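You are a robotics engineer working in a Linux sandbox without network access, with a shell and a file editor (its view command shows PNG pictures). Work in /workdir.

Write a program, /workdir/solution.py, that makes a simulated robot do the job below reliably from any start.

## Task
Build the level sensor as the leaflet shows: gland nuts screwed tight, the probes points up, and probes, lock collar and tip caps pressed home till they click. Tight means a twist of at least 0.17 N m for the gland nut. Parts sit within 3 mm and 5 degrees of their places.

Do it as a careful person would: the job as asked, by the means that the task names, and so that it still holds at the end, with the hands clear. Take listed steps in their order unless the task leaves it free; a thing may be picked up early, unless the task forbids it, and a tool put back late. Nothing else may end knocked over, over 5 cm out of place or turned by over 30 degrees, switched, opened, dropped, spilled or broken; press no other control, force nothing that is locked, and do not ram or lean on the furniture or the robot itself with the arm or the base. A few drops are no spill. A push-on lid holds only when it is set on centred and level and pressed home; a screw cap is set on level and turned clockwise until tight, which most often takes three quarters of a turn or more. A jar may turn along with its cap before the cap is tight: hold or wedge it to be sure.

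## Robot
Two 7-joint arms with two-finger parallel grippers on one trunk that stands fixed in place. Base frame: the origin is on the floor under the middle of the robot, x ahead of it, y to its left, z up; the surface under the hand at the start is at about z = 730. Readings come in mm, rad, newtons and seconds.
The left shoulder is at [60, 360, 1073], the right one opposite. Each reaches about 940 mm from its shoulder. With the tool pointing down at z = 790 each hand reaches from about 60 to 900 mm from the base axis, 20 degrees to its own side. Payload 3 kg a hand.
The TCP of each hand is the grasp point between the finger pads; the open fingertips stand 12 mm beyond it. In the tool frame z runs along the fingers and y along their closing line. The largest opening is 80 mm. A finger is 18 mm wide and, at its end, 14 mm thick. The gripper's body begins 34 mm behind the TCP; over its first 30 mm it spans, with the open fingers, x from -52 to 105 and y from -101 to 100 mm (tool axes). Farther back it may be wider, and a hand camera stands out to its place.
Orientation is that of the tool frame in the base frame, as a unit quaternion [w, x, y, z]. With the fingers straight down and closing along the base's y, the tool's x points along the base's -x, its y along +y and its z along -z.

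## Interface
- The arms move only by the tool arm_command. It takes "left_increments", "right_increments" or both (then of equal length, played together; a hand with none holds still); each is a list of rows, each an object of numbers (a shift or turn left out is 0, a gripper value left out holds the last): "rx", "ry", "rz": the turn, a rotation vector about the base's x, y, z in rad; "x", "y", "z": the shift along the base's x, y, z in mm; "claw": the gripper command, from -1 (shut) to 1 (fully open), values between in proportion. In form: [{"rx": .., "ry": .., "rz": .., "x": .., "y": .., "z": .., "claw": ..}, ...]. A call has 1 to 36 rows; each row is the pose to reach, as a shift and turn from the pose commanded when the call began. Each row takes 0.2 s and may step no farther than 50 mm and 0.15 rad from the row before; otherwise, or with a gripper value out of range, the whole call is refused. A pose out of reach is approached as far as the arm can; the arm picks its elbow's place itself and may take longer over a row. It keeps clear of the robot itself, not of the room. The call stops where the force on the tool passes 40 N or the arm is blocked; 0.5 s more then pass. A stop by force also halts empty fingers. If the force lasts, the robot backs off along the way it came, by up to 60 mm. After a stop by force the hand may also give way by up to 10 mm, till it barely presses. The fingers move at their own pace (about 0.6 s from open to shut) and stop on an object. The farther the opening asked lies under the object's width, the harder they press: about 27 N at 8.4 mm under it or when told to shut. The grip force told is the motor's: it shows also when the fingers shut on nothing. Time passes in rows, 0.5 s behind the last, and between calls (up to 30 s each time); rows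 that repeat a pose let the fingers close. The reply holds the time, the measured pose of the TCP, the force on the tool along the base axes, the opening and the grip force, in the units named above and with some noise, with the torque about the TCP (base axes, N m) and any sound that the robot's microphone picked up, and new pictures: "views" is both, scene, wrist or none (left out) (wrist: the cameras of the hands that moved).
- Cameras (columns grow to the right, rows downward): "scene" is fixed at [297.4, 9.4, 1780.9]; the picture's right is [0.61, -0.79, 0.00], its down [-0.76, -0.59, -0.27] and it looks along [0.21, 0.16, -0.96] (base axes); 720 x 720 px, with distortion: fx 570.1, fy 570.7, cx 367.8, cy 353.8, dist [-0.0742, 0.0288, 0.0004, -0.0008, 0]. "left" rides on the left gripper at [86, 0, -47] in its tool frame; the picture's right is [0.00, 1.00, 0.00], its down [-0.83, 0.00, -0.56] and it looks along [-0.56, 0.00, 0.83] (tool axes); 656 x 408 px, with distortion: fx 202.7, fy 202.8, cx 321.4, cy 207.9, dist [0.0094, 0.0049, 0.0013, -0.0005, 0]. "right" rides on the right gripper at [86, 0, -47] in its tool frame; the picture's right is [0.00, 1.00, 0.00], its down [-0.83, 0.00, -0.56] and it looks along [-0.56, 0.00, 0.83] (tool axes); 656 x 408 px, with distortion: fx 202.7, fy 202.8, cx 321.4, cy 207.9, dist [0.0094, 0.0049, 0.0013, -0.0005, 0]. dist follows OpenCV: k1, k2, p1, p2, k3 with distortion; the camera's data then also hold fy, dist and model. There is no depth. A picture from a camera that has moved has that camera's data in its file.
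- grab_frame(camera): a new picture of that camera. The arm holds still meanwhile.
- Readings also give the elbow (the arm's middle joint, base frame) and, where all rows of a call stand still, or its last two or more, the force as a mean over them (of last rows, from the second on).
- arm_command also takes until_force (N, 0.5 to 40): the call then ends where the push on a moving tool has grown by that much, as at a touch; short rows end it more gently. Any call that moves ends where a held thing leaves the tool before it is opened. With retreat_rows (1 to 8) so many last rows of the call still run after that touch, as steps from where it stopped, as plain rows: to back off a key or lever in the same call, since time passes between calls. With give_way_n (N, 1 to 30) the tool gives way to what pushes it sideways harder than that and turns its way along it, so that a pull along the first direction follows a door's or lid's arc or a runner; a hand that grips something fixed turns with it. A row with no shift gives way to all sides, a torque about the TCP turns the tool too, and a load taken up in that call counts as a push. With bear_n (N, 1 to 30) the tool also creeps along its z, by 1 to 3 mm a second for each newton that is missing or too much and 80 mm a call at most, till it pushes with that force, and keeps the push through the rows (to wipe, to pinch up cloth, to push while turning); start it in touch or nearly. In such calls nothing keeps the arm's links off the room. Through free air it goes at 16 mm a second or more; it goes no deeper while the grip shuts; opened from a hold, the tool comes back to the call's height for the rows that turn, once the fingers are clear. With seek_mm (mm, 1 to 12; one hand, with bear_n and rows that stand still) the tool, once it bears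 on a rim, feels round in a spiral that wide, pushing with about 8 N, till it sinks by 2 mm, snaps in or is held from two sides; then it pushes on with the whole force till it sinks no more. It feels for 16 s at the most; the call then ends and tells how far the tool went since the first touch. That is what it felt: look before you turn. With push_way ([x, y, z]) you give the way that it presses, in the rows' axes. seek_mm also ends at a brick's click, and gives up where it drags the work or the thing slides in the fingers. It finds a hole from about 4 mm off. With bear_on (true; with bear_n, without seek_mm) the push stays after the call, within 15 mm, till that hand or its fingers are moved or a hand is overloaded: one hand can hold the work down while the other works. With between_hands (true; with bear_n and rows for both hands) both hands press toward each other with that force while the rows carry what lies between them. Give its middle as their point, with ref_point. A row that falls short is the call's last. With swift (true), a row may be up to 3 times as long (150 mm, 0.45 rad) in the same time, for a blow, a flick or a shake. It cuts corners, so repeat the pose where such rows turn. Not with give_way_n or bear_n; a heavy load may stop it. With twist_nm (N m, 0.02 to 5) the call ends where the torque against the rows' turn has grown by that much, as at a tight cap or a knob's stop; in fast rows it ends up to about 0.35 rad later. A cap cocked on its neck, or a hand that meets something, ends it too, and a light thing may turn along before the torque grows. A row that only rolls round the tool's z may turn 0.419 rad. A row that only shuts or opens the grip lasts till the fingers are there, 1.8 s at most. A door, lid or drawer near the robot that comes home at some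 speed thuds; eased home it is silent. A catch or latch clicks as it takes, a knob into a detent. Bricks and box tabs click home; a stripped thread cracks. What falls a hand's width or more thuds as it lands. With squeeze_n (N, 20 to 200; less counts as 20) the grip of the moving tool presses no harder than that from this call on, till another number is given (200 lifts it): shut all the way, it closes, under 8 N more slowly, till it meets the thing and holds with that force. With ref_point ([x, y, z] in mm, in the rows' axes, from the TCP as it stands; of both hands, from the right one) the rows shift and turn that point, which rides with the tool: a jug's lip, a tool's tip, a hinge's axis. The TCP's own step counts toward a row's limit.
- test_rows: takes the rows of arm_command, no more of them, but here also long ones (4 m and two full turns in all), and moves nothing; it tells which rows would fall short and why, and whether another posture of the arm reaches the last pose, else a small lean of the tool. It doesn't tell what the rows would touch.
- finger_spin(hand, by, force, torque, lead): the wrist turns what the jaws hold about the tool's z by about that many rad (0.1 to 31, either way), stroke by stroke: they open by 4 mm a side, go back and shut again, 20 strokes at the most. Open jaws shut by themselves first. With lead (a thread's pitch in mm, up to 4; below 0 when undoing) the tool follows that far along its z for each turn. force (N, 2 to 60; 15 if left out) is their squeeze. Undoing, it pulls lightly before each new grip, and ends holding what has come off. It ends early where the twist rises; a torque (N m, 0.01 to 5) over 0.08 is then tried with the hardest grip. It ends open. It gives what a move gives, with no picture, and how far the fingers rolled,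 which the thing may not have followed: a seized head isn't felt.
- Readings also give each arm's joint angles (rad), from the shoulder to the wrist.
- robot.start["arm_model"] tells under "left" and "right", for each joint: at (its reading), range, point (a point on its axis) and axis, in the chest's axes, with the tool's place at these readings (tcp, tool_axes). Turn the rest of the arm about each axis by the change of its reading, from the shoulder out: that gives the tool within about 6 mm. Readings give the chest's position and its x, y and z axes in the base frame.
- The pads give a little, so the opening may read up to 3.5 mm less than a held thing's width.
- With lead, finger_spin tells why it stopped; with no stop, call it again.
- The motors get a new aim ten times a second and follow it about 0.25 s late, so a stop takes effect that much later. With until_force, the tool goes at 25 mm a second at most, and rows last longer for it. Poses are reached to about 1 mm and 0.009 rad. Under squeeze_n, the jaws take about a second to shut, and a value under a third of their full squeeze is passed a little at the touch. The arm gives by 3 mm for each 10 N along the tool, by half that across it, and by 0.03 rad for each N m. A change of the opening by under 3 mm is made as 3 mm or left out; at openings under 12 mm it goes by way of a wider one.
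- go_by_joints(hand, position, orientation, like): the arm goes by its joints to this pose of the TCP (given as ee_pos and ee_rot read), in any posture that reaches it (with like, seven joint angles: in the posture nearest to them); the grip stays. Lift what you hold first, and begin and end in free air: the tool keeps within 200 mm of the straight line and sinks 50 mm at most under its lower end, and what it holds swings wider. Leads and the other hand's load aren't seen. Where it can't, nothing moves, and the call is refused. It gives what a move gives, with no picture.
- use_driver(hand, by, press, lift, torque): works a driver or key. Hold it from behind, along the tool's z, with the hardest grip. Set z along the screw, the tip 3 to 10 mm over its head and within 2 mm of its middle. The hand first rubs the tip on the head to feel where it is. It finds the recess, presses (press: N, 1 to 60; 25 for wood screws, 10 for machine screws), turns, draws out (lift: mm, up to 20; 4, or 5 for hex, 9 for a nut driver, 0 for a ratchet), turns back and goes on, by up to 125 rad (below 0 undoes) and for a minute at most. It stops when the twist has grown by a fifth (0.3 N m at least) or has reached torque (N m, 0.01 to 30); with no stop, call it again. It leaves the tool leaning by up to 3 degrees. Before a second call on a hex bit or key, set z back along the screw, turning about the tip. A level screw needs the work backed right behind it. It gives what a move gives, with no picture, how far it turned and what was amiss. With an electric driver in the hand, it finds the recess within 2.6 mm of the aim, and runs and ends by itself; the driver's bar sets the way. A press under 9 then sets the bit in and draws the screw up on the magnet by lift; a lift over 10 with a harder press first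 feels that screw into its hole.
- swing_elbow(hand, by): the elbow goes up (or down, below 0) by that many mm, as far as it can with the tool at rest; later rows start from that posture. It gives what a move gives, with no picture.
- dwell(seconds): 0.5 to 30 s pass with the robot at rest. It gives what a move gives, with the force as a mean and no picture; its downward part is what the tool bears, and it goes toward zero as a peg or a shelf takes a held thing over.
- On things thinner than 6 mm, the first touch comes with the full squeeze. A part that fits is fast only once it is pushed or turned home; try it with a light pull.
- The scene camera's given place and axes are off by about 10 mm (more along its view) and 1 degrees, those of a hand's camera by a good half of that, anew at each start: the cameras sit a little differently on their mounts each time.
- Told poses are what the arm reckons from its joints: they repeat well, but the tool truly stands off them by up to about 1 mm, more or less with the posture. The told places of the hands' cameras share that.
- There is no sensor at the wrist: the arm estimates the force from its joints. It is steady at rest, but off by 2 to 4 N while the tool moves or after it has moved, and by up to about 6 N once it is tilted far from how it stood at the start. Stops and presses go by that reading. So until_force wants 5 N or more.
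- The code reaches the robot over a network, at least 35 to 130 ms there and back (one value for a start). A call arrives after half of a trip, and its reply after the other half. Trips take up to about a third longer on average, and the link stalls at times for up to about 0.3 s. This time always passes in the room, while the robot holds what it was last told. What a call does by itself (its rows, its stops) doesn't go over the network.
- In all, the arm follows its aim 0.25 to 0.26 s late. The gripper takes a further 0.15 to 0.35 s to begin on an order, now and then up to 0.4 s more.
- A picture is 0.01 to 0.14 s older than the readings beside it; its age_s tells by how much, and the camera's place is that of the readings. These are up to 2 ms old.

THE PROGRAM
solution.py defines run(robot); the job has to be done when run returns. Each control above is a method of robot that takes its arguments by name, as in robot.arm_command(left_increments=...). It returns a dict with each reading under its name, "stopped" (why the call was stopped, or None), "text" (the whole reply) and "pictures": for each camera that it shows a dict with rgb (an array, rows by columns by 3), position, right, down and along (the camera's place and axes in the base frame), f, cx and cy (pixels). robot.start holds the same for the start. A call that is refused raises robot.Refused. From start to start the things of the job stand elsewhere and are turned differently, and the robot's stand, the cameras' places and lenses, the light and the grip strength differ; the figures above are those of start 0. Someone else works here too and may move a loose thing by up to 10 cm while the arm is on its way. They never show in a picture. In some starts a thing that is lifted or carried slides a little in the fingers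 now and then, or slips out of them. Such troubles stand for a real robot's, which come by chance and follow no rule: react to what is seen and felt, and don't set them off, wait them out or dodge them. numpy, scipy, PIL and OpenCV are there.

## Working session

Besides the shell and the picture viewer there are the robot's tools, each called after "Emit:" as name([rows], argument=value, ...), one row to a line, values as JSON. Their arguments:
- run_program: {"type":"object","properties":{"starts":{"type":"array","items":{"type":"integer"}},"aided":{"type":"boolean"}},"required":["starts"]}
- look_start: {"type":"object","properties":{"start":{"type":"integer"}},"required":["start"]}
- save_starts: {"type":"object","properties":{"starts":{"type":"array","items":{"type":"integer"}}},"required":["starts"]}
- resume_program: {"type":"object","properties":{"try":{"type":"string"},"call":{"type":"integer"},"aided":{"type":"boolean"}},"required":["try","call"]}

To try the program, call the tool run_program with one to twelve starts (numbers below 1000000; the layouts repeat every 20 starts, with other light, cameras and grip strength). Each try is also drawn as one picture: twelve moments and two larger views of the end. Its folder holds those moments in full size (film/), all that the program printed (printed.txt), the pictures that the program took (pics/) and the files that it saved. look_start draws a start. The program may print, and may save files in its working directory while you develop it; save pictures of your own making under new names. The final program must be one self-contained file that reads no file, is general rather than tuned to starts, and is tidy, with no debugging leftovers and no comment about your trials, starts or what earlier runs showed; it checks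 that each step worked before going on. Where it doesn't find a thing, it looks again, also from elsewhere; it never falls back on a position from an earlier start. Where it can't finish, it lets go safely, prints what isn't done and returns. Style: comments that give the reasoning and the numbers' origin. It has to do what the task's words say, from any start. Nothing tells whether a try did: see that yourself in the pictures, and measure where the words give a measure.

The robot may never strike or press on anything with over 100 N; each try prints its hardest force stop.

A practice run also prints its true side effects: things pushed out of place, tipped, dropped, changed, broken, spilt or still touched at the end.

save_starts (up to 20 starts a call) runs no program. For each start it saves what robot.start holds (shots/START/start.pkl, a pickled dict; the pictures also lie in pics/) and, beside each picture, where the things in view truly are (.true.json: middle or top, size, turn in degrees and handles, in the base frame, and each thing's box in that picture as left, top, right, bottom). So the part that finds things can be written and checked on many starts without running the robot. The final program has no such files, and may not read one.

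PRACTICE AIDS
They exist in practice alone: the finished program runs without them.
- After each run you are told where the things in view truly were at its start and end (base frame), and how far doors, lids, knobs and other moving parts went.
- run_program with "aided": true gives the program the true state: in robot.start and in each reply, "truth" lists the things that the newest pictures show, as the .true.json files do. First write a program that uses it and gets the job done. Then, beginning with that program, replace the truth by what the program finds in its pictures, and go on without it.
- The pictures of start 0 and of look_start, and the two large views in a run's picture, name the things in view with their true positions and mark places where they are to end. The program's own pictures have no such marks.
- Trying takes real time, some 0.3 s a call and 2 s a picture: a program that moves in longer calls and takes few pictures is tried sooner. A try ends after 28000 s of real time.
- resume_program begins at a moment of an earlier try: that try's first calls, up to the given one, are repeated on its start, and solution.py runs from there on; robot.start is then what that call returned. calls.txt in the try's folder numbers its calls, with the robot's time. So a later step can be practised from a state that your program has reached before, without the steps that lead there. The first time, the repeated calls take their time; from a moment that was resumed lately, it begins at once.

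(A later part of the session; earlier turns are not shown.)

```bash
cd /workdir && cat src/30_things* src/40_scene*
```

```text
# ---------------------------------------------------------------------------
# The kit. Sizes are measured on the parts. Each shape has its origin in the
# middle of its foot, with x along its length and z up as it is built in.
# ---------------------------------------------------------------------------

TABLE = 730.
PITCH = 46.          # from stud to stud
BOARD_HEIGHT = 9.
SUPPORT_TOP = 21.    # over the table: gasket, plate and spacer wait on two ribs each
LEAFLET_LEAN = 29.


class Shape:
    """Convex solids, each (points, material), of which the first is the body. Solids of no
    material are only obstacles. Holes are rings of points in the top or the foot. `hold`
    is the height at which the middle of the pads takes the thing from above."""

    def __init__(self, name, solids, holes=(), hold=0., reversible=False):
        self.name, self.solids, self.holes, self.hold, self.reversible = name, solids, holes, hold, reversible
        body, self.material = solids[0]
        self.length, self.width, self.height = np.ptp(body, axis=0)
        self.round = abs(self.length - self.width) < 1
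        self.small = max(self.length, self.height) < 30
        self.bulk = [points for points, _ in solids]


def turned(name, material, profile, holes, hold, reversible=False):
    return Shape(name, [(lathe(profile), material)], [lathe([hole]) for hole in holes], hold, reversible)


def bar(name, material, length, width, height, bore, hold):
    return Shape(name, [(slab(length, width, (0, height)), material)],
                 [lathe([(bore, height)], (k * PITCH, 0)) for k in (-1, 0, 1)], hold)


def board(name, fittings):
    return Shape(name, [(slab(260, 250, (0, BOARD_HEIGHT)), 'wood')] + fittings)


def ribs(x, y, length):
    return [(slab(length, 9, (BOARD_HEIGHT, SUPPORT_TOP), (x, y + side * 23)), None) for side in (-1, 1)]


def pins(radius, height, places, material='black'):
    return [(rod(radius, (BOARD_HEIGHT, BOARD_HEIGHT + height), at), material) for at in places]


HEAD = Shape('sensor head', [(slab(155.5, 75.3, (0.5, 43.5)), 'blue'), (slab(20, 20, (12, 32), (87, 0)), None)]
             + [(rod(6, (44, 63.5), (k * PITCH, 0), 20), 'stud') for k in (-1, 0, 1)], hold=34)
GASKET = bar('gasket', 'rust', 136, 40, 4, bore=6.6, hold=5)
PLATE = bar('mounting plate', 'steel', 184, 50, 5, bore=6.6, hold=5)
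SPACER = bar('spacer bar', 'white', 116, 22, 9, bore=2.6, hold=7)
NUT = turned('gland nut', 'brass', [(11.8, 0), (11.8, 14), (10.7, 18)], [(2.9, 18), (6.2, 0)], hold=14)
PROBE = turned('probe', 'steel', [(2, 0), (2, 195), (0.5, 199)], [], hold=181)
SLEEVES = {colour: turned(colour + ' sleeve', colour, [(5.8, 0), (5.8, 122)], [(2.5, 122), (2.5, 0)], 114, True)
           for colour in ('yellow', 'red', 'green')}
COLLAR = turned('lock collar', 'orange', [(7.8, 0), (7.8, 10)], [(2.3, 10), (2.3, 0)], 11, True)
CAP = turned('tip cap', 'black', [(5.8, 0), (5.8, 19.5), (3.8, 22)], [], hold=15)

# What the two boards hold in fixed slots, as (shape, x, y, height over the table).
ROD_SLOTS = [(GASKET, -62, 0, SUPPORT_TOP), (PLATE, 10, 0, SUPPORT_TOP)] + [(PROBE, 85, y, 13) for y in (-15, 35, 85)]
SLEEVE_SLOTS = [(SPACER, 20, 40, SUPPORT_TOP)] + [
    (SLEEVES[colour], 90, y, BOARD_HEIGHT) for colour, y in (('green', 20), ('yellow', -35), ('red', -90))]
ROD_BOARD = board('board of the probes', ribs(-62, 0, 50) + ribs(10, 0, 60)
                  + [(slab(25, 129.3, (BOARD_HEIGHT, 43.2), (85.2, 35)), 'black')])
SLEEVE_BOARD = board('board of the sleeves', ribs(20, 40, 32) + pins(5, 6.5, [(-72, y) for y in (90, 40, -10)])
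                     + pins(1.7, 8.5, [(-72, -59), (-72, -99), (-25, -99), (20, -58)], None)
                     + pins(2, 50, [slot[1:3] for slot in SLEEVE_SLOTS[1:]], None))

# An A3 sheet that leans back; as an obstacle it is a flight of steps.
LEAFLET = Shape('leaflet', [(carry(frame(tilt=LEAFLET_LEAN), slab(0.1, 420, (0, 301))), 'white')])
LEAFLET.bulk = [block((z * np.tan(np.radians(LEAFLET_LEAN)) - 3, 200), (-214, 214), (0, z + 12))
                for z in range(0, 263, 12)]


class Seat(namedtuple('Seat', 'shape side stud foot mouth fastening')):
    """Where a part goes and which hand brings it. The studs count -1, 0, 1 toward the cable gland.
    Over the table, the part's foot first meets the work at `mouth` and ends at `foot`."""

    def __str__(self):
        which = ('on the outer stud', 'in the middle', 'at the cable gland')[self.stud + 1]
        return f'{self.shape.name} {which}' if self.shape.round else self.shape.name


# The leaflet's steps. The heights add up from the head's top at 44, its studs' at 64
# and the probes' points at 234.5.
STUDS = (1, 0, -1)
SEATS = ([Seat(GASKET, 'left', 0, 44, 64, 'lay'), Seat(PLATE, 'left', 0, 48, 64, 'lay')]
         + [Seat(NUT, 'right', stud, 53, 64, 'screw') for stud in STUDS]
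         + [Seat(PROBE, 'left', stud, 35.5, 71, 'click') for stud in STUDS]
         + [Seat(SLEEVES[colour], 'right', stud, 71, 234.5, 'lay')
            for colour, stud in (('yellow', -1), ('red', 0), ('green', 1))]
         + [Seat(SPACER, 'right', 0, 193, 234.5, 'lay'), Seat(COLLAR, 'right', 0, 202, 234.5, 'click')]
         + [Seat(CAP, 'right', stud, 219.5, 234.5, 'click') for stud in STUDS])


class Part:
    """A thing and where it is believed to be."""

    def __init__(self, shape, pose):
        self.shape, self.pose = shape, pose

    @property
    def foot(self):
        return self.pose[:3, 3]

    @property
    def axis(self):
        return self.pose[:3, 2]

    @property
    def middle(self):
        return carry(self.pose, (0, 0, self.shape.height / 2))

    @property
    def solids(self):
        return [carry(self.pose, points) for points, _ in self.shape.solids]

    def end_for_end(self):
        return Part(self.shape, self.pose @ frame((0, 0, self.shape.height), tilt=180))

    def outlines_from(self, view):
        """The (points, material) that have an outline in this view. A hole seen at a slant has none."""
        eye = carry(inverse(self.pose), view.camera()[:3, 3])
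        facing = [hole for hole in self.shape.holes
                  if (eye - hole[0])[2] * np.sign(hole[0, 2] - 1) > 0.4 * np.linalg.norm(eye - hole[0])]
        return [solid for solid in self.shape.solids if solid[1]] + [(hole, 'hole') for hole in facing]


def resting(shape, place, ground, yaw, tilt=0.):
    """A part with its middle over `place` and its lowest point on the ground."""
    lift = abs(np.cos(np.radians(tilt))) * shape.height / 2 + np.sin(np.radians(tilt)) * shape.width / 2
    return Part(shape, frame((*place[:2], ground + lift), yaw, tilt) @ frame((0, 0, -shape.height / 2)))


# ---------------------------------------------------------------------------
# The scene: all that is known to be on the table.
# ---------------------------------------------------------------------------

Fit = namedtuple('Fit', 'part score')

SEEN = 0.4   # fits to the real parts score 0.5 to 0.8, fits to anything else under 0.35


class Scene:
    def __init__(self):
        self.boards, self.parts = [], []

    def ground(self, xy):
        """The height of the table or the board at these places."""
        height = np.full(np.shape(xy)[:-1], TABLE)
        for each in self.boards:
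            local = np.abs((xy - each.pose[:2, 3]) @ each.pose[:2, :2])
            height = height + BOARD_HEIGHT * (local < (each.shape.length / 2, each.shape.width / 2)).all(-1)
        return height

    def solids(self, without=()):
        """The convex pieces that block the view. The thin pins don't, and parts may stand on them."""
        return ([solid for each in self.boards for solid in each.solids[1:] if np.ptp(solid[:, 0]) > 5]
                + [solid for part in self.parts if part not in without for solid in part.solids])

    def relief(self, margin, without=()):
        return Relief([carry(thing.pose, points) for thing in self.boards + self.parts if thing not in without
                       for points in thing.shape.bulk], margin)

    def masks(self, part, views, without=()):
        """For each view, the pixels where nothing is in front of the part."""
        solids, masks = self.solids(without), []
        for view in views:
            eye = view.camera()[:3, 3]
            masks.append(view.clear_of([solid for solid in solids if hides(solid, part, eye)]))
        return masks

    def fit(self, part, views, doubt, masks=None, pivot=None, reaches=(6, 3, 2, 2)):
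        """Move a copy of the part onto its edges in the views. `doubt` is how far it may
        shift along and turn about the axes of `pivot`; those of the base if left out."""
        masks = masks or self.masks(part, views, [part])
        pivot = frame(part.middle) if pivot is None else pivot
        local = inverse(pivot) @ part.pose
        drawn = {view: part.outlines_from(view) for view in views}

        def outlines(x, view):
            pose = pivot @ nudge(x) @ local
            return [(view.project(carry(pose, points)), material) for points, material in drawn[view]]

        x, on_edges = adjust(outlines, doubt, views, masks, reaches)
        moved = Part(part.shape, pivot @ nudge(x) @ local)
        return Fit(moved, on_edges * np.sqrt(contrast(moved, views, masks)))

    def spots(self, shape, middle, reach, views, count, without=()):
        """Where the colour of this shape gathers, as lists of the poses that it may have there."""
        chart = Chart(middle, reach, 2 if shape.width < 30 else 4)
        ground = self.ground(chart.xy)
        masks = [view.clear_of(self.solids(without)) for view in views]

        def search(heights, length, width, yaws):
            layer = np.mean([chart.of(shape.material, ground + z, views, masks) for z in heights], 0)
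            return chart.peaks(lambda yaw: chart.patch(layer, yaw, length, width, 3 * chart.step), yaws, 15, count)

        if shape.small:
            found = [(score, place, [(0, 0), (0, 180), *itertools.product(yaw + np.arange(0, 360, 45), (45, 90))])
                     for score, place, yaw in search([shape.width / 2], max(shape.height, shape.width) * 0.9,
                                                     shape.width * 0.9, np.arange(0, 180, 15))]
        elif shape.round:
            standing = search(np.linspace(0.1, 0.9, 5) * shape.height, shape.width, shape.width, [0])
            lying = search([shape.width / 2], shape.height, shape.width, np.arange(0, 180, 2))
            found = ([(score, place, [(0, 0)]) for score, place, _ in standing]
                     + [(score, place, [(yaw, 90), (yaw + 180, 90)]) for score, place, yaw in lying])
        else:
            flat = search(np.array([0.1, 0.5, 0.9]) * shape.height, shape.length, shape.width, np.arange(0, 180, 5))
            found = [(score, place, [(yaw, 0)]) for score, place, yaw in flat]
        return [[resting(shape, place, self.ground(place), *attitude) for attitude in attitudes]
                for score, place, attitudes in sorted(found, key=lambda spot: -spot[0])[:count] if score > 0.12]

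    def best(self, guesses, views, without=()):
        """The best fit that comes of these guesses at one thing."""
        shape = guesses[0].shape
        masks = self.masks(guesses[0], views, without)
        tipping = 20 if shape.small else 3
        doubt = (4, 4, 4, tipping, tipping, 20)
        fits = [self.fit(guess, views, doubt, masks, reaches=(7, 4, 3) if shape.small else (12, 8, 5, 3))
                for guess in guesses]
        fits = [self.fit(fit.part, views, doubt, masks, reaches=(4, 3, 2, 2))
                for fit in sorted(fits, key=lambda fit: -fit.score)[:3]]
        best = max(fits, key=lambda fit: fit.score)
        if not shape.round:
            return best

        # Most things stand or lie level; the pictures have to show it clearly if one doesn't.
        fits = [best, self.fit(best.part.end_for_end(), views, doubt, masks, reaches=(3, 2, 2))]
        ranked = [(fit.score, fit) for fit in fits]
        for part, _ in fits:
            tilt = 90 * round(tilt_of(part.pose) / 90)
            level = resting(shape, part.middle, self.ground(part.middle[:2]), bearing(part.axis), tilt)
            fit = self.fit(level, views, (3, 3, 0.7, 0, 0, 10), masks, reaches=(4, 3, 2, 2))
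            ranked.append((fit.score + (0.06, 0.04, 0)[tilt // 90], fit))
        return max(ranked, key=lambda pair: pair[0])[1]


def hides(solid, part, eye):
    """Whether the solid is nearer to the eye than the part, as judged at the height that both share."""
    own = part.solids[0]
    height = np.clip(solid[:, 2].mean(), own[:, 2].min(), own[:, 2].max())
    if solid[:, 2].min() > own[:, 2].max() - 1 or solid[:, 2].max() < own[:, 2].min() + 1:
        return (solid[:, 2].mean() - height) * (eye[2] - height) > 0
    return apart(solid.mean(0), eye) < apart(part.middle, eye)


def contrast(part, views, masks):
    """How much more the part's colour shows on its body than just around it, from 0 to 1."""
    inside, around = [], []
    for view, mask in zip(views, masks):
        zones = np.zeros_like(mask)
        view.paint(zones, part.solids[0], 1, rim=3)
        view.paint(zones, part.solids[0], 2)
        inside.append(view.look(part.shape.material)[zones * mask == 2])
        around.append(view.look(part.shape.material)[zones * mask == 1])
    inside, around = np.concatenate(inside), np.concatenate(around)
    return max(inside.mean() - around.mean(), 0) if len(inside) and len(around) else 0


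class Relief:
    """The height of the things over each mm of the table, widened by a margin. A hand that
    is above it can also come and go straight up."""

    CORNER, SIZE = np.array([0, -700]), np.array([1200, 1800])

    def __init__(self, solids, margin):
        self.top = np.full(self.SIZE, TABLE, np.float32)
        for solid in sorted(solids, key=lambda solid: solid[:, 2].max()):
            hull = cv2.convexHull(np.round((solid[:, :2] - self.CORNER)[:, ::-1] * 8).astype(np.int32))
            cv2.fillConvexPoly(self.top, hull, solid[:, 2].max(), cv2.LINE_8, 3)
            cv2.polylines(self.top, [hull], True, solid[:, 2].max(), round(2 * margin), cv2.LINE_8, 3)

    def at(self, points):
        cells = np.clip(np.round(points[..., :2] - self.CORNER).astype(int), 0, self.SIZE - 1)
        return self.top[cells[..., 0], cells[..., 1]]

    def depth_of(self, points):
        return np.max(self.at(points) - points[:, 2])


# Palm, plug, camera and wrist in tool axes.
HAND_BODY = np.vstack([block(*box, 12) for box in (
    ((-32, 32), (-103, 103), (-160, -34)), ((-53, -25), (-21, 21), (-110, -44)),
    ((25, 106), (-24, 24), (-110, -34)), ((-60, 60), (-60, 60), (-270, -160)))])


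@lru_cache(maxsize=None)
def finger_points(gap):
    return np.vstack([block(*box, 3) for box in finger_boxes(gap)])


class Clearance:
    """Tells how far a hand has to be raised to be clear of the scene. Its body,
    which is known less well than the fingers, keeps a wider margin."""

    def __init__(self, scene, margin, without=()):
        self.near, self.wide = scene.relief(margin, without), scene.relief(margin + 6, without)

    def lift(self, stance, gaps, load=()):
        pose = stance.pose
        points = np.vstack([finger_points(round(gap)) for gap in gaps] + [np.reshape(load, (-1, 3))])
        return max(self.near.depth_of(carry(pose, points)) + 0.7, self.wide.depth_of(carry(pose, HAND_BODY)) + 3)
```

```bash
cd /workdir && cat src/50_hand* src/60_survey*
```

```text
# ---------------------------------------------------------------------------
# The hands.
# ---------------------------------------------------------------------------

class Mishap(Exception):
    """Something went wrong that another go may put right."""


class Link:
    """The robot, its newest readings, and the count of click fits that have taken and still hold."""

    def __init__(self, robot):
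        self.robot, self.reading, self.clicks = robot, robot.start, 0

    def call(self, control, **arguments):
        try:
            self.reading = getattr(self.robot, control)(**arguments)
        except self.robot.Refused as refusal:
            raise Mishap(f'the robot refused a move: {refusal}') from None
        heard = str(self.reading.get('heard', ''))
        self.clicks += heard.count('snap') - heard.count('pop')
        return self.reading['stopped']


# One way to do something: the stance to go to, one that has to be in reach from
# there, the opening to arrive with and the width that the fingers will shut on.
Choice = namedtuple('Choice', 'cost stance then gap width', defaults=(None, None, None))


class Hand:
    WIDE = 80.
    SPAN = 712.   # from the shoulder to the wrist; the stretched arm makes 719

    def __init__(self, link, scene, side):
        self.link, self.scene, self.side = link, scene, side
        self.leftward = 1 if side == 'left' else -1
        self.shoulder = np.array(link.reading['chest position']) + (60, 360 * self.leftward, 0)
        self.lens = Lens(link.reading['pictures'][side])
        self.margin = 30.   # until the camera is calibrated, things may stand 15 mm off
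        self.load = self.grip = self.load_width = None   # the part in the fingers and its pose in tool axes

    @property
    def tool(self):
        w, *xyz = self.link.reading[self.side + '_ee_rot']
        return pose_of(self.link.reading[self.side + '_ee_pos'], Rotation.from_quat([*xyz, w]).as_matrix())

    @property
    def gap(self):
        return self.link.reading[self.side + '_finger_gap']

    @property
    def push(self):
        return self.link.reading[self.side + '_ft_force'][2]

    @property
    def stance(self):
        tool = self.tool
        yaw = bearing(tool[:3, 1]) - 90
        lean = np.degrees(np.arctan2(-tool[:3, 2] @ heading(yaw), -tool[2, 2]))
        return self.wound(Stance(tool[:3, 3], yaw, lean))

    @property
    def load_points(self):
        if not self.load:
            return ()
        shape = self.load.shape
        return carry(self.grip, slab(shape.length, shape.width, (0, shape.height), step=8))

    def twist(self, stance):
        """How far the last joint is from the middle of its range, which runs 164 degrees each way."""
        return wrap(stance.yaw - bearing(stance.place - self.shoulder) + 45 * self.leftward)

    def wound(self, stance):
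        """The same pose, with the whole turns of its yaw as the wrist has them."""
        return stance._replace(yaw=bearing(stance.place - self.shoulder) - 45 * self.leftward + self.twist(stance))

    def strain(self, stance):
        """A cost for stances near the arm's limits. The wrist is 207 mm behind the TCP and 88 mm aside."""
        along = stance.pose[:3, 2]
        to_wrist = stance.place - 207 * along - self.shoulder
        axial = to_wrist @ along
        span = np.hypot(axial, np.linalg.norm(to_wrist - axial * along) - 88)
        twist = abs(self.twist(stance))
        if span > self.SPAN or twist > 150:
            return np.inf
        return 0.5 * max(span - self.SPAN + 25, 0) + 0.02 * twist + 0.2 * max(twist - 120, 0)

    def rows(self, path):
        start, last, rows = self.tool, np.zeros(3), []
        for stance in path:
            turn = Rotation.from_matrix(stance.pose[:3, :3] @ start[:3, :3].T).as_rotvec()
            if np.linalg.norm(turn - last) > np.pi:   # past half a turn, the vector would jump
                turn *= 1 - 2 * np.pi / np.linalg.norm(turn)
            last = turn
            rows.append(dict(zip(('x', 'y', 'z', 'rx', 'ry', 'rz'), [*(stance.place - start[:3, 3]), *turn])))
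        return rows

    def send(self, rows, **options):
        """Play rows. With until_force, tells whether they ended at a touch; any other stop is a mishap."""
        rows = [{name: float(value) for name, value in row.items()} for row in rows]
        stopped = self.link.call('arm_command', **{self.side + '_increments': rows}, **options)
        upset = stopped and 'until_force' not in options
        if self.load:
            self.load.pose = self.tool @ self.grip
            if upset:
                self.link.call('dwell', seconds=1.5)   # for the fingers to close, if they are empty
            if not self.shut_on(self.load_width):
                lost, self.load = self.load, None
                raise Mishap(f'the {lost.shape.name} slipped out of the fingers')
        if upset:
            raise Mishap(f'the {self.side} arm was stopped: {stopped}')
        return bool(stopped)

    def shut_on(self, width):
        return abs(self.gap + 0.5 - width) < 2   # the pads give by about 0.5 mm

    def open(self, gap):
        if abs(self.gap - gap) > 1.5:
            self.send([{'claw': min(gap, self.WIDE) / 40 - 1}])

    def take(self, part, width):
        self.send([{'claw': -1}])
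        if not self.shut_on(width):
            found = self.gap
            self.open(max(found, width) + 8)
            raise Mishap(f'the fingers shut to {found:.1f} mm, which is not the {part.shape.name}')
        grip = inverse(self.tool) @ part.pose
        if part.shape is not HEAD and abs(grip[1, 2]) < 0.5:   # flat pads centre a thing and turn it parallel
            grip = frame((grip[0, 3], 0, grip[2, 3]), tilt=np.degrees(np.arctan2(grip[0, 2], grip[2, 2])))
        self.load, self.grip, self.load_width = part, grip, width
        part.pose = self.tool @ grip

    def release(self):
        self.load = None
        self.open(self.load_width + 9)

    def follow(self, goal, pace=40.):
        """Go straight to a stance. `pace` is the mm of a row."""
        while True:
            path = path_through([self.stance, self.wound(goal)], pace, 7.5)
            rows = self.rows(path[:35])
            self.send(rows + rows[-1:])
            if len(path) <= 35:
                return

    def settle(self, miss):
        """Shift till miss() is nought. The arm falls short of a small step, so it may take some goes."""
        for _ in range(3):
            if np.linalg.norm(miss()) > 0.3:
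                self.send([dict(zip('xyz', miss()))] * 2)

    def rise(self, by):
        if by > 0.1:
            self.send([{'z': z} for z in spread(0, by, 15)[1:]])

    def lower(self, by, force, pace=4.):
        """Go straight down till the push has grown by `force`; tells whether it did."""
        return by > 0.1 and self.send([{'z': -z} for z in spread(0, by, max(pace, by / 35))[1:]], until_force=force)

    def route(self, goal, gap, room):
        """Up, across and down, no higher than the things on the way call for."""
        start, goal = self.stance, self.wound(goal)
        corners = [start, goal]
        if abs(goal.yaw - start.yaw) > 20:   # a hand that leans far can't swing round
            corners[1:1] = [end._replace(lean=np.clip(end.lean, -35, 35)) for end in corners if abs(end.lean) > 36]
        load = self.load_points
        height = 8 + max(start.place[2] + room.lift(start, [self.gap, (self.gap + gap) / 2, gap], load),
                         *(step.place[2] + room.lift(step, [gap], load) for step in path_through(corners, 10, 4)))
        return [start] + [corner.raised(max(height - corner.place[2], 0)) for corner in corners] + [goal]

    def reaches(self, corners):
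        rows = self.rows(path_through(corners, 150, 40)[:36])
        rows = [{name: float(value) for name, value in row.items()} for row in rows]
        return 'fall short' not in self.link.robot.test_rows(**{self.side + '_increments': rows})['text']

    def travel(self, choices):
        """Go by the cheapest of the choices that the arm can follow through, and return it."""
        room = Clearance(self.scene, self.margin, [self.load])
        for choice in sorted((each for each in choices if each.cost < np.inf), key=lambda each: each.cost)[:15]:
            gap = choice.gap or self.gap
            corners = self.route(choice.stance, gap, room)
            if not self.reaches(corners + [self.wound(choice.then or choice.stance)]):
                continue
            self.rise(corners[1].place[2] - corners[0].place[2])
            self.open(gap)
            for corner in corners[2:-1]:
                self.follow(corner)
            if corners[-2].place[2] > corners[-1].place[2]:
                self.follow(corners[-1], 14)   # so slowly that a hit would stay under 100 N
            return choice
        raise Mishap(f'the {self.side} arm found no way to where it has to go')

    def park(self):
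        place = np.array([330., 560., 1100.] if self.side == 'left' else [330., -380., 1100.])
        self.travel([Choice(abs(yaw), Stance(place, yaw, 0)) for yaw in (0, -45, 45)])

    def look(self):
        picture = self.link.robot.grab_frame(camera=self.side)['pictures'][self.side]
        return View(picture, self.lens, self.tool, self.gap)

    def look_round(self, target, count, rise=25., without=()):
        """Pictures of a place from different sides, as near as the surroundings allow. `rise` is
        the least height of the TCP over it."""
        gap, load = self.gap if self.load else self.WIDE, self.load_points
        room, blocking = Clearance(self.scene, self.margin, [self.load]), self.scene.relief(2, [self.load, *without])
        choices = []
        for yaw, ahead in itertools.product(range(0, 360, 15), (130, 70, 25, -20, -70)):
            stance = Stance(target + heading(yaw) * ahead + UP * rise, yaw, 0)
            stance = self.wound(stance.raised(max(room.lift(stance, [gap], load) + 9, 0)))
            sight = carry(stance.pose, (86, 0, -47)) - target
            slant = np.degrees(np.arctan2(86 - ahead, sight[2]))
            hidden = blocking.depth_of(target + np.linspace(0.15, 1, 60)[:, None] * sight) > 0
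            # Near is good, and so is a slant of 30 degrees: it shows top and side, in the picture's middle.
            cost = 0.3 * np.linalg.norm(sight) + abs(slant - 30) + 80 * hidden + self.strain(stance)
            choices.append(Choice(cost, stance, gap=gap))

        views, yaws = [], []
        for _ in range(count):
            def further_cost(yaw):
                return sum(1.5 * max(75 - abs(wrap(yaw - used)), 0) for used in yaws) + 0.1 * abs(yaw - self.stance.yaw)
            chosen = self.travel([each._replace(cost=each.cost + further_cost(each.stance.yaw)) for each in choices])
            yaws.append(chosen.stance.yaw)
            views.append(self.look())
        return views


# ---------------------------------------------------------------------------
# Taking stock: cameras, boards, leaflet and loose parts.
# ---------------------------------------------------------------------------

def balance_white(view):
    """Set the camera's gains by the green of the table."""
    chart = Chart((600, 200), 200, 8)
    pixels = view.project(np.dstack([chart.xy, np.full(chart.xy.shape[:2], TABLE)]))
    colours = np.stack([sample(view.raw[..., i], pixels) for i in range(3)], -1)[sample(view.clear_of(), pixels) > 0]
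    green = colours[colours[:, 1] > colours[:, ::2].max(1)]
    if len(green) < 100:
        raise Mishap('the table is not in sight')
    view.lens.gain = TABLE_RGB / np.median(green, 0)
    view.balance()


def find_boards(views):
    """The board of the probes, on the left, and that of the sleeves."""
    chart, masks = Chart((600, 200), 750, 5), [view.clear_of() for view in views]
    layer = chart.of('wood', TABLE + BOARD_HEIGHT, views, masks) - chart.of('table', TABLE, views, masks)
    found = chart.peaks(lambda yaw: chart.patch(layer, yaw, 260, 250, 20), np.arange(-32, 33, 4), 250, 2)
    if found[1][0] < 0.6:   # a board on the bare table would score 2
        raise Mishap('the two boards are not in sight')
    return [Part(shape, frame((*place, TABLE), yaw))
            for shape, (_, place, yaw) in zip((ROD_BOARD, SLEEVE_BOARD), sorted(found, key=lambda peak: -peak[1][1]))]


def find_leaflet(scene, views):
    """At each height the sheet is a white line, further back the higher it is; under and over it there is none."""
    chart, masks = Chart((750, 250), 450, 8), [view.clear_of() for view in views]
    layers = {z: chart.of('white', TABLE + z, views, masks, unseen=0.4) for z in (-15, 15, 70, 130, 190, 248, 280)}

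    def score(yaw):
        total = 0
        for z, layer in layers.items():
            back = z * np.tan(np.radians(LEAFLET_LEAN))
            line = chart.cover(layer, yaw, 8, 420, back)
            beyond_ends = 8 * chart.cover(layer, yaw, 8, 480, back) - 7 * line
            total = total + (line - beyond_ends if 0 < z < LEAFLET.height else -line)
        return total

    _, place, yaw = chart.peaks(score, np.arange(-45, 46, 3), 100)[0]
    fit = scene.fit(Part(LEAFLET, frame((*place, TABLE), yaw)), views, (15, 15, 0, 0, 0, 4), masks,
                    reaches=(10, 6, 4, 3, 3))
    if fit.score < 0.25:
        raise Mishap('the leaflet is not in sight')
    return fit.part


def calibrate(plank, views):
    """Find the camera's true mount and the board's true place at once: only the right
    mount puts the board in the same place from all sides. Returns the board's pose."""
    def placed(x):
        return plank.pose @ frame((x[6], x[7], 0), x[8])

    def outlines(x, view):
        return [(view.project(carry(placed(x), plank.shape.solids[0][0]), x[:6]), 'wood')]

    x, on_edges = adjust(outlines, (6, 6, 9, 0.8, 0.8, 0.8, 12, 12, 3), views, [view.clear_of() for view in views],
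                         reaches=(24, 14, 8, 4, 2, 2))
    if on_edges < 0.6:
        raise Mishap(f'the outline of the {plank.shape.name} does not fit')
    views[0].lens.mount = x[:6]
    return placed(x)


def with_gland_ahead(head, views):
    """The head's body is the same both ways round; the black cable gland tells its ends apart."""
    ways = [head.pose, head.pose @ frame(yaw=180)]
    blackness = []
    for pose in ways:
        body, gland = Part(HEAD, pose).solids[:2]
        seen = [np.zeros(0)]
        for view in views:
            zone = np.zeros(view.light.shape, np.uint8)
            view.paint(zone, gland, 1)
            seen.append(view.look('black')[zone * view.clear_of([body]) > 0])
        seen = np.concatenate(seen)
        blackness.append(seen.mean() if len(seen) > 40 else 0.2)
    if abs(blackness[0] - blackness[1]) < 0.13:
        raise Mishap('the cable gland is not in sight')
    return ways[np.argmax(blackness)]


class Tabletop:
    """Where the bare table is, for finding room to put things."""

    def __init__(self, scene, views, head):
        self.scene, self.chart = scene, Chart((600, 200), 700, 5)
        self.cells = np.dstack([self.chart.xy, np.zeros(self.chart.xy.shape[:2])])
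        solids = scene.solids()
        green = self.chart.of('table', TABLE, views, [view.clear_of(solids) for view in views]) > 0.5
        under_things = Relief([solid for part in scene.parts if part.shape.small or part is head
                               for solid in part.solids], 25).at(self.cells) > TABLE
        self.bare = cv2.morphologyEx(np.uint8(green | under_things), cv2.MORPH_CLOSE, np.ones((3, 3))) > 0

    def room(self, without):
        """For each cell, how far it is to the end of the bare table, and to anything that stands up."""
        top = self.scene.relief(3, without).at(self.cells)
        return [self.chart.step * cv2.distanceTransform(np.uint8(free), cv2.DIST_L2, 5)
                for free in (self.bare & (top <= TABLE), top <= TABLE + BOARD_HEIGHT)]

    def least_along(self, layer, yaw, length):
        """The least value of the layer along a line through each cell."""
        half = length / 2 / self.chart.step
        line = np.zeros((2 * int(half) + 3,) * 2, np.uint8)
        ends = [tuple(int(round(int(half) + 1 + side * half * value)) for value in heading(yaw)[1::-1])
                for side in (-1, 1)]
        return cv2.erode(layer, cv2.line(line, *ends, 1))
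```

```bash
cd /workdir && cat src/70_job*
```

```text
# ---------------------------------------------------------------------------
# The job.
# ---------------------------------------------------------------------------

STANDOFF = 22.   # over a grip, for the last look
HOVER = 2.5      # over the mouth of a hole, between tries
ROUNDS = 9       # goes at one step; turning a part over takes some of them

# A probe finds its hole from 1.2 mm off, the other parts from more. These rings leave no place farther than that.
SEARCH = [(0, 0)] + [radius * heading(yaw)[:2] for radius, count in ((1.7, 6), (3.3, 10))
                     for yaw in np.arange(count) * 360 / count]


def carrying(grip, pose, yaw):
    """The stance that holds a part with this grip upright at the place of `pose`."""
    lean = np.degrees(np.arctan2(grip[0, 2], -grip[2, 2]))
    return Stance(pose[:3, 3] - Stance(np.zeros(3), yaw, lean).pose[:3, :3] @ grip[:3, 3], yaw, lean)


class Job:
    def __init__(self, robot):
        self.link, self.scene = Link(robot), Scene()
        self.hands = {side: Hand(self.link, self.scene, side) for side in ('left', 'right')}
        self.hand = self.head = self.tabletop = None
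        self.built = {}       # seat: part, for all that is threaded onto the head
        self.tight = set()    # the seats of the nuts that have been screwed tight
        self.done = []
        self.fresh = None     # pictures of the work, while nothing has touched it since
        self.round = 0
        self.chance = np.random.default_rng(0)

    def persist(self, step, *arguments):
        """Have goes at a step till it tells that it is done."""
        for self.round in range(ROUNDS):
            try:
                if step(*arguments):
                    return True
            except Mishap as mishap:
                print(f'Trying again: {mishap}.')
        return False

    def turn_to(self, side):
        """Only one hand is over the table at a time."""
        if self.hand is not self.hands[side]:
            if self.hand:
                self.hand.park()
            self.hand, self.fresh = self.hands[side], None
        return self.hand

    # -- Finding things ------------------------------------------------------

    def survey(self):
        scene, views = self.scene, []
        scene.boards, scene.parts = [], []
        aside = 50 * heading(100 * self.round) * min(self.round, 2)   # each further go looks from elsewhere
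        for hand, y in zip(self.hands.values(), (420, -130)):
            hand.travel([Choice(0, Stance(aside + (400, y, 1110), 0, 0), gap=Hand.WIDE)])
            views.append(hand.look())
            balance_white(views[-1])
        overviews, self.hand = views[:], self.hands['left']
        scene.boards = find_boards(overviews)
        scene.parts = [find_leaflet(scene, overviews)]

        for side, plank, slots in zip(('right', 'left'), scene.boards[::-1], (SLEEVE_SLOTS, ROD_SLOTS)):
            hand = self.turn_to(side)
            stock = [Part(shape, plank.pose @ frame(place, 90)) for shape, *place in slots]
            scene.parts += stock
            close = hand.look_round(plank.middle, 4, rise=175 + 15 * self.round, without=scene.parts + [plank])
            plank.pose, hand.margin = calibrate(plank, close), 12.
            for part, (_, *place) in zip(stock, slots):
                part.pose = plank.pose @ frame(place, 90)
            views += close
            if side == 'right':
                for shape, count in ((NUT, 3), (COLLAR, 1), (CAP, 3)):
                    self.gather(shape, plank.middle, 240, close, count)
        scene.parts[0] = find_leaflet(scene, overviews)
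        heads = self.gather(HEAD, (scene.boards[0].middle + scene.boards[1].middle) / 2, 400, views, 1)
        self.head = heads[0] if heads else self.search(HEAD, (scene.boards[0].middle + scene.boards[1].middle) / 2)
        self.tabletop = Tabletop(scene, views, self.head)
        return True

    def gather(self, shape, middle, reach, views, count):
        """Add to the scene up to `count` things of this shape that it doesn't hold yet."""
        spots = self.scene.spots(shape, middle, reach, views, 2 * count + 1)
        found = []
        for fit in sorted((self.scene.best(guesses, views) for guesses in spots), key=lambda fit: -fit.score):
            known = any(np.linalg.norm(fit.part.middle - part.middle) < 0.4 * (shape.width + part.shape.width)
                        for part in self.scene.parts if part.shape is not LEAFLET)
            if fit.score > SEEN and not known and len(found) < count:
                found.append(fit.part)
                self.scene.parts.append(fit.part)
        return found

    def search(self, shape, near):
        """Look for a thing round the place where it was last, and then all over this hand's side of the table."""
        plank = self.scene.boards[self.hand.side == 'right']
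        around = [carry(plank.pose, (x, y, 0)) for x in (-70, 110) for y in (-110, 110, -310 * self.hand.leftward)]
        for place in [near] + sorted(around, key=lambda place: apart(place, near)):
            place = np.array([*place[:2], TABLE + 10])
            views = self.hand.look_round(place, 3, rise=120 + shape.length / 2)
            found = self.gather(shape, place, 150 + shape.length / 2, views, 1)
            if found:
                return found[0]
        raise Mishap(f'no {shape.name} is to be seen')

    def examine(self, part):
        """Measure from close by how a part lies. If it isn't there, it is struck from the scene."""
        shape, scene = part.shape, self.scene
        top = part.middle + part.axis * np.sign(part.axis[2]) * abs(part.axis[2]) * max(shape.height / 2 - 25, 0)
        views = self.hand.look_round(top, 3 if shape.small else 2, rise=25 + shape.length / 3, without=[part])
        guesses = [part] + sum(scene.spots(shape, part.middle, 30, views, 1, [part]) if shape.small else [], [])
        fit = scene.best(guesses, views, [part])
        if fit.score < SEEN or apart(fit.part.middle, part.middle) > 35:
            scene.parts.remove(part)
            return None
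        part.pose = fit.part.pose
        return views

    def locate(self, shape):
        """The nearest spare part of this shape, freshly measured."""
        spare = [part for part in self.scene.parts if part.shape is shape and part not in self.built.values()]
        near = self.scene.boards[self.hand.side == 'right'].middle
        if spare:
            part = min(spare, key=lambda part: apart(part.middle, self.hand.stance.place))
            if self.examine(part):
                return part
            near = part.middle
        part = self.search(shape, near)
        if not self.examine(part):
            raise Mishap(f'what looked like a {shape.name} is none')
        return part

    # -- Keeping track of the work -------------------------------------------

    def move_work(self, pose):
        change = pose @ inverse(self.head.pose)
        slight = apart(pose[:3, 3], self.head.foot) < 1.5 and abs(bearing(change[:, 0])) < 1
        for part in self.built.values():
            if not (slight and part.shape is PROBE):   # their points are measured better by themselves
                part.pose = change @ part.pose
        self.head.pose = pose

    def track(self, views):
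        """Measure the head and the probes' points anew; tells whether the head is about where it was."""
        fit = self.scene.fit(self.head, views, (3, 3, 0, 0, 0, 2))
        if fit.score < SEEN:
            return False
        self.move_work(fit.part.pose)
        for part in self.built.values():
            if part.shape is PROBE and len(views) > 1:
                fit = self.scene.fit(part, views, (0.3, 0.3, 0.5, 0.3, 0.3, 0), pivot=frame(part.foot),
                                     reaches=(3, 2, 2))
                part.pose = fit.part.pose if fit.score > 0.25 else part.pose
        return True

    def find_work(self):
        """Search for the head after someone has moved it."""
        work, self.scene.parts = self.scene.parts, [part for part in self.scene.parts if part is not self.head]
        try:
            found = self.search(HEAD, self.head.middle)
        finally:
            self.scene.parts = work
        if abs(wrap(bearing(found.pose[:, 0]) - bearing(self.head.pose[:, 0]))) > 90:
            found.pose = found.pose @ frame(yaw=180)
        self.move_work(frame((*found.foot[:2], TABLE), bearing(found.pose[:, 0])))

    def inspect(self):
        if not self.fresh:
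            work = [self.head, *self.built.values()]
            top = max(solid[:, 2].max() for part in work for solid in part.solids)
            views = self.hand.look_round(np.array([*self.head.foot[:2], top - 15]), 2, rise=70, without=work)
            if not self.track(views):
                self.find_work()
                raise Mishap('the sensor head was not where it had been')
            if not self.built:
                self.head.pose = with_gland_ahead(self.head, views)
            self.fresh = views
        return self.fresh

    def mouth(self, seat):
        """The pose of a part as its foot meets the work."""
        pose = self.head.pose @ frame((seat.stud * PITCH, 0, seat.mouth))
        if seat.foot < 70:
            return pose
        points = {other.stud: carry(part.pose, (0, 0, PROBE.height))
                  for other, part in self.built.items() if other.shape is PROBE}
        middle = points[seat.stud] if seat.shape.round else np.mean(list(points.values()), 0)
        return frame((*middle[:2], pose[2, 3]), bearing(points[1] - points[-1]))

    def is_in(self, part, seat):
        """Whether a part has gone a good way into its seat."""
        mouth = self.mouth(seat)[:3, 3]
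        return (apart(part.foot, mouth) < 5 and tilt_of(part.pose) < 12
                and -4 < part.foot[2] - TABLE - seat.foot < 0.75 * (seat.mouth - seat.foot))

    def found_in(self, seat, views):
        """The part that the pictures show in a seat, home or not."""
        known = [part for part in self.scene.parts if part.shape is seat.shape and part is not self.hand.load
                 and apart(part.foot, self.mouth(seat)[:3, 3]) < 20]
        guesses = [Part(seat.shape, frame(UP * (z - seat.mouth)) @ self.mouth(seat))
                   for z in spread(seat.foot, (seat.foot + 3 * seat.mouth) / 4, 8)[:5]]
        masks = self.scene.masks(guesses[0], views, known)
        fits = [self.scene.fit(guess, views, (1, 1, 2, 1, 1, 1), masks, reaches=(4, 3, 2, 2)) for guess in guesses]
        fit = max(fits, key=lambda fit: fit.score + 0.08 * (fit is fits[0]))
        self.built.pop(seat, None)
        if fit.score < SEEN * 0.7 or not self.is_in(fit.part, seat):
            return None
        self.scene.parts = [part for part in self.scene.parts if part not in known] + [fit.part]
        self.built[seat] = fit.part
        return fit.part

    def is_home(self, part, seat):
        clicks_due = sum(other.fastening == 'click' for other in self.built)
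        fast = {'lay': True, 'screw': seat in self.tight, 'click': self.link.clicks >= clicks_due}[seat.fastening]
        return fast and part.foot[2] - TABLE - seat.foot < 2.5 and tilt_of(part.pose) < 4

    # -- Picking up ----------------------------------------------------------

    def holds_on(self, part):
        """All the ways to put the pads on a part, as (cost, stance, width between the pads)."""
        shape, tilt = part.shape, tilt_of(part.pose)
        if not shape.round:
            along = part.pose[:3, 0]
            slides = (0, -8, 8) if shape is HEAD else (0, -8, 8, *np.outer((-1, 1), (0.25, 0.32)).ravel() * shape.length)
            for yaw, lean, slide in itertools.product(bearing(along) + np.array([0, 180]), (0, -15, 15), slides):
                stance = Stance(carry(part.pose, (slide, 0, shape.hold)), yaw, lean)
                yield abs(slide) + abs(lean), stance.shifted(-4 * stance.pose[:3, 2]), shape.width
            return

        upright = not 8 < tilt < 172
        yaws = np.arange(0, 360, 15) if upright else bearing(part.axis) + np.array([0, 180])
        for yaw, lean, slide in itertools.product(yaws, (0, -12, -20, 12, 24, 36), (0,) if upright else (0, -3, 3, -6, 6)):
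            along = Stance(part.middle, yaw, lean).pose[:3, 2]
            hold = part.middle + part.axis * (slide - (shape.hold - shape.height / 2) * (part.axis @ along))
            yield 1.5 * abs(slide) + 0.4 * abs(lean), Stance(hold - 4 * along, yaw, lean), shape.width
        if shape.small and abs(tilt - 90) < 15:   # by its ends, to get it away from what it lies against
            for yaw, slide in itertools.product(bearing(part.axis) + np.array([90, 270]), (0, -3, 3, -6, 6)):
                yield 60 + abs(slide), Stance(part.middle + heading(yaw) * slide + 4 * UP, yaw, 0), shape.height

    def plan_grips(self, part, seat):
        shape, hand = part.shape, self.hand
        # The fingertips have to get past the widest line of a round thing, and 2.5 mm past the top of any.
        lowest = part.solids[0][:, 2].max() - 2.5
        ways = [part, part.end_for_end()] if shape.reversible else [part]
        choices, put_costs = [], {}
        for penalty, slack, margin in ((0, 6, 4), (12, 4, 2), (30, 2.5, 1)):
            room = Clearance(self.scene, margin, [part])
            for cost, stance, width in self.holds_on(part):
                gap = min(width + 2 * slack, Hand.WIDE)
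                lift = max(room.lift(stance, [width, gap]), 0)
                stance = stance.raised(lift)
                if lift > 7 or stance.place[2] - 12 > lowest or hand.strain(stance) == np.inf:
                    continue
                if seat:
                    grips = [inverse(stance.pose) @ way.pose for way in ways]
                    key = tuple(np.round([*grips[0][:3, 2] * 10, *grips[0][:3, 3] / 5]))
                    if key not in put_costs:
                        put_costs[key] = min(self.put_cost(seat, grip) for grip in grips)
                    cost += put_costs[key]
                cost += penalty + 1.5 * lift + hand.strain(stance) + self.chance.uniform(0, 1 + 3 * self.round)
                choices.append(Choice(cost, stance.raised(STANDOFF), stance, gap, width))
        return choices

    def put_cost(self, seat, grip):
        """What it takes to get a part from this grip into its seat."""
        direct = [choice.cost for choice in self.plan_puts(seat, grip, step=30)]
        lean = carrying(grip, np.eye(4), 0).lean
        return min(direct + [80 + abs(lean - np.clip(lean, -20, 50))])

    def pick(self, part, seat=None):
        hand = self.hand
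        choice = hand.travel(self.plan_grips(part, seat))
        fit = self.scene.fit(part, [hand.look()], (1, 1, 0, 0, 0, 0), reaches=(4, 3, 2))
        if fit.score < 0.25:
            raise Mishap(f'the {part.shape.name} is no longer where it was')
        place = choice.stance.place + fit.part.foot - part.foot
        part.pose = fit.part.pose
        hand.settle(lambda: place - hand.stance.place)
        hand.lower(STANDOFF, force=8)
        if hand.stance.place[2] > choice.then.place[2] + 3:
            hand.rise(STANDOFF)
            raise Mishap(f'the fingers met something on their way down to the {part.shape.name}')
        hand.take(part, choice.width)
        if part.shape.reversible and seat and (
                self.put_cost(seat, inverse(hand.tool) @ part.end_for_end().pose) < self.put_cost(seat, hand.grip)):
            self.regrip(part.end_for_end().pose)

    def regrip(self, pose):
        self.hand.load.pose, self.hand.grip = pose, inverse(self.hand.tool) @ pose

    def regard(self, view):
        """Measure how the load sits in the fingers. It can slide along the pads and turn between them."""
        part, tool = self.hand.load, self.hand.tool
        masks = [view.clear_of()]
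        flat = 0 if part.shape.round else 1
        turn = min(200 / max(part.shape.height, part.shape.length), 3)
        steady = self.scene.fit(part, [view], (0.7, 0.5, 0.7, flat, turn, flat), masks, tool, (4, 3, 2, 2))
        moved = [Part(part.shape, tool @ nudge(np.array([x, 0, z, 0, angle * turn, 0])) @ self.hand.grip)
                 for x, z, angle in itertools.product((-4, 4), (-4, 4), (-3, 0, 3))]
        slid = max((self.scene.fit(each, [view], (4, 0.5, 4, flat, 4 * turn, flat), masks, tool, (8, 5, 3, 2, 2))
                    for each in moved), key=lambda fit: fit.score)
        self.regrip((slid if slid.score > steady.score + 0.08 else steady).part.pose)

    # -- Putting down --------------------------------------------------------

    def plan_puts(self, seat, grip, step=15):
        """The stances from which a part in this grip can go into its seat."""
        shape, mouth = seat.shape, self.mouth(seat)
        lean = carrying(grip, mouth, 0).lean
        lopsided = not shape.round and abs(grip[0, 3]) > 16   # the plate would droop
        if abs(grip[1, 2]) > 0.5 or lopsided or abs(lean) > (115 if shape.height > 20 else 38):
            return []
        yaws = bearing(mouth[:, 0]) + np.arange(0, 360, step if shape.round else 180)
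        gaps = [shape.width, shape.width + 9]
        may_fall = 30 if seat.fastening == 'lay' and shape.round else 6 if seat.fastening == 'lay' else 0
        choices = []
        for stance in (carrying(grip, mouth, yaw) for yaw in yaws):
            home = stance.raised(seat.foot - seat.mouth)
            cost = self.hand.strain(stance.raised(25)) + self.hand.strain(home) + 0.1 * abs(lean) + 15 * (lean < -45)
            tight, roomy = (room.lift(home, gaps) > may_fall for room in self.rooms)
            if cost < np.inf and not tight:
                across = abs(np.cos(np.radians(stance.yaw - bearing(mouth[:, 0]))))   # the row hides itself lengthwise
                choices.append(Choice(cost + 12 * roomy + 6 * across, stance.raised(12), home))
        return choices

    def set_down(self):
        """Put the load on a free spot, as upright as the hand can lean near the table."""
        hand, part = self.hand, self.hand.load
        shape, plank = part.shape, self.scene.boards[0]
        lean = np.clip(carrying(hand.grip, np.eye(4), 0).lean, -20, 50) if abs(hand.grip[1, 2]) < 0.5 else 0
        if shape is PLATE and apart(part.middle, plank.middle) < 30:
            # The probes keep the hand from the plate's middle. On the gasket's empty ribs it is clear of them.
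            spots = [(0, carry(plank.pose, ROD_SLOTS[0][1:]), [hand.stance.yaw])]
        else:
            edge, things = self.tabletop.room([part])
            size = max(shape.length, shape.height) / 2
            cost = (np.maximum(size + 140 - things, 0) + 3 * np.maximum(size + 60 - edge, 0) + 1e4 * (edge < 35)
                    + 0.1 * np.linalg.norm(self.tabletop.chart.xy - part.middle[:2], axis=2)
                    + np.maximum(abs(np.linalg.norm(self.tabletop.chart.xy - hand.shoulder[:2], axis=2) - 530) - 150, 0))
            spots = [(-score, np.array([*place, TABLE]), range(0, 360, 30))
                     for score, place, _ in self.tabletop.chart.peaks(lambda _: 1e4 - cost, [0], 60, 8)]
        room, choices = Clearance(self.scene, 3, [part]), []
        for cost, spot, yaws in spots:
            for yaw in yaws:
                points = carry(Stance(np.zeros(3), yaw, lean).pose @ hand.grip, shape.solids[0][0])
                stance = Stance(spot - (*points.mean(0)[:2], points[:, 2].min()), yaw, lean)
                lift = max(room.lift(stance, [hand.gap + 9]), 0)
                facing = abs(wrap(yaw - bearing(spot - hand.shoulder) - 180 * (lean > 20)))   # wrist on the near side
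                if lift < 8:
                    choices.append(Choice(cost + lift + hand.strain(stance) + 0.1 * facing,
                                          stance.raised(lift + STANDOFF), stance.raised(lift)))
        hand.travel(choices)
        hand.lower(STANDOFF + 3, force=6)
        hand.release()

    def site_head(self):
        """Stand the head where both hands reach it at full height, with room for them all round."""
        hand, tabletop = self.turn_to('left'), self.tabletop
        edge, things = tabletop.room([self.head])
        far = np.max([np.linalg.norm(tabletop.chart.xy - each.shoulder[:2], axis=2) for each in self.hands.values()], 0)

        def merit(yaw):
            to_edge, to_things = (tabletop.least_along(layer, yaw, 92) for layer in (edge, things))
            return 1e4 - (0.1 * far + np.maximum(far - 660, 0) + 0.5 * np.maximum(170 - to_things, 0)
                          + 5 * np.maximum(62 - to_edge, 0) + np.maximum(420 - tabletop.chart.xy[..., 0], 0)
                          + 0.3 * abs(yaw))

        _, place, yaw = tabletop.chart.peaks(merit, [0, -20, -40], 50)[0]
        if not hand.load:
            self.inspect()
            if apart(self.head.foot, place) < 15 and abs(wrap(bearing(self.head.pose[:, 0]) - yaw, 180)) < 25:
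                return True
            self.fresh = None
            self.pick(self.head)
        stances = [carrying(hand.grip, frame((*place, TABLE)), yaw + turn) for turn in (0, 180)]
        hand.travel([Choice(hand.strain(stance) + 0.1 * abs(hand.wound(stance).yaw - hand.stance.yaw),
                            stance.raised(12), stance) for stance in stances])
        hand.lower(16, force=7)
        hand.release()
        self.head.pose = frame((*self.head.foot[:2], TABLE), bearing(self.head.pose[:, 0]))
        return False

    # -- Building ------------------------------------------------------------

    def build_in(self, seat):
        """One go at getting a part into its seat; tells whether the pictures show it home."""
        hand = self.turn_to(seat.side)
        if not hand.load:
            views = self.inspect()
            part = self.found_in(seat, views) if self.round else None
            if part and self.is_home(part, seat):
                return True
            self.rooms = [Clearance(self.scene, margin, [part]) for margin in (1.5, 4)]
            if not (part and seat.fastening == 'screw'):
                self.pick(part or self.locate(seat.shape), seat)

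        if hand.load and not self.is_in(hand.load, seat):
            self.rooms = [Clearance(self.scene, margin, [hand.load]) for margin in (1.5, 4)]
            choices = self.plan_puts(seat, hand.grip)
            if not choices:
                self.set_down()
                return False
            self.fresh = None
            self.offer(seat, choices)
        self.fresh = None
        {'lay': self.lay, 'screw': self.screw, 'click': self.click}[seat.fastening](seat)
        return False

    def offer(self, seat, choices):
        """Bring the load to its seat and feel for the way in."""
        hand, part = self.hand, self.hand.load
        if not part.shape.round:   # a bar hides the work from the camera, so look from beside it
            choices = [each._replace(stance=each.stance.shifted(side * 80 * each.stance.pose[:3, 1] + 15 * UP))
                       for each in choices for side in (-1, 1)]
        choice = hand.travel(choices)
        view = hand.look()
        self.regard(view)
        if not self.track([view]) and abs(choice.then.lean) < 45:
            self.find_work()
            raise Mishap('the sensor head was not where it had been')

        yaw = choice.then.yaw
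        if not part.shape.round:
            yaw += wrap(bearing(self.mouth(seat)[:, 0]) - bearing(part.pose[:, 0]), 180)
        hand.follow(carrying(hand.grip, self.mouth(seat), yaw).raised(10), 20)
        hand.follow(carrying(hand.grip, self.mouth(seat), yaw).raised(HOVER + 2), 5)
        depth = min(0.25 * (seat.mouth - seat.foot), 8) + 1.5
        for offset in SEARCH:
            aim = self.mouth(seat)[:3, 3] + frame(yaw=yaw)[:3, :2] @ offset
            hand.settle(lambda: aim + UP * HOVER - part.foot)
            hand.lower(HOVER + depth + 2, force=6, pace=2)
            if part.foot[2] < aim[2] - depth + 1.5:
                self.built[seat] = part
                return
            hand.rise(aim[2] + HOVER + 1.5 - part.foot[2])
        hand.rise(15)
        if part.shape is CAP:
            self.regrip(part.end_for_end().pose)   # its ends look much alike: it may be the closed one
        raise Mishap(f'the {seat} did not go in')

    def lay(self, seat):
        """Let the part down as far as the hand can follow; it slides the rest."""
        hand = self.hand
        depth = hand.load.foot[2] - TABLE - seat.foot
        room = Clearance(self.scene, 1.5, [hand.load])
        hand.lower(depth - max(room.lift(hand.stance.raised(-depth), [hand.gap, hand.gap + 9]), -1), force=9)
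        hand.load.pose = frame(UP * (seat.foot - seat.mouth)) @ self.mouth(seat)
        hand.release()

    def click(self, seat):
        hand, part = self.hand, self.hand.load
        idle, due = hand.push, sum(other.fastening == 'click' for other in self.built)
        hand.lower(part.foot[2] - TABLE - seat.foot - 9, force=8)
        for force in (15, 6, 6):   # the fits take at 10 to 15 N; each push adds to the last
            hand.lower(part.foot[2] - TABLE - seat.foot + 8, force=force, pace=1.5)
            if self.link.clicks >= due:
                break
        # The arm is a spring of 0.3 mm a newton along the tool and half that across it. Take off the
        # push, all but what its reading may be off: a pull of 7 N would draw the probe.
        hand.rise((hand.push - idle - 4) * 0.15 * (1 + abs(hand.tool[2, 2])))
        hand.release()

    def screw(self, seat):
        hand, nut = self.hand, self.built[seat]
        if hand.load:
            hand.lower(nut.foot[2] - TABLE - seat.foot - 4.5, force=5, pace=1.5)
            hand.release()
        place = np.array([*self.mouth(seat)[:2, 3], nut.foot[2] + NUT.hold + 4])
        if abs(hand.stance.lean) > 4 or np.linalg.norm(hand.stance.place - place) > 5:
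            hand.travel([Choice(hand.strain(stance), stance, gap=NUT.width + 9)
                         for stance in (Stance(place, yaw, 0) for yaw in range(0, 360, 30))])
        hand.follow(Stance(place, hand.stance.yaw, 0), 5)
        hand.settle(lambda: place - hand.stance.place)
        stopped = None
        while not stopped and hand.stance.place[2] > TABLE + seat.foot + NUT.hold:
            # The thread's pitch is 1.5 mm. The torque asked leaves room over the 0.17 N m that count as tight.
            stopped = self.link.call('finger_spin', hand=hand.side, by=31, force=15, torque=0.25, lead=1.5)
        nut.pose = frame(hand.stance.place - UP * (NUT.hold + 4))
        twist = re.search(r'about ([\d.]+) N m', str(stopped))
        if 'rose to the torque' in str(stopped) or twist and float(twist.group(1)) >= 0.2:
            self.tight.add(seat)

    def finish(self):
        for hand in self.hands.values():
            try:
                if hand.load:
                    self.hand = hand
                    self.set_down()
                hand.park()
            except Mishap as mishap:
                print(f'Could not clear the {hand.side} hand: {mishap}.')


def run(robot):
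    job = Job(robot)
    if job.persist(job.survey) and job.persist(job.site_head):
        job.done = list(itertools.takewhile(lambda seat: job.persist(job.build_in, seat), SEATS))
    job.finish()
    missing = SEATS[len(job.done):]
    print('Not done: ' + '; '.join(map(str, missing)) + '.' if missing else 'The level sensor is built.')
```

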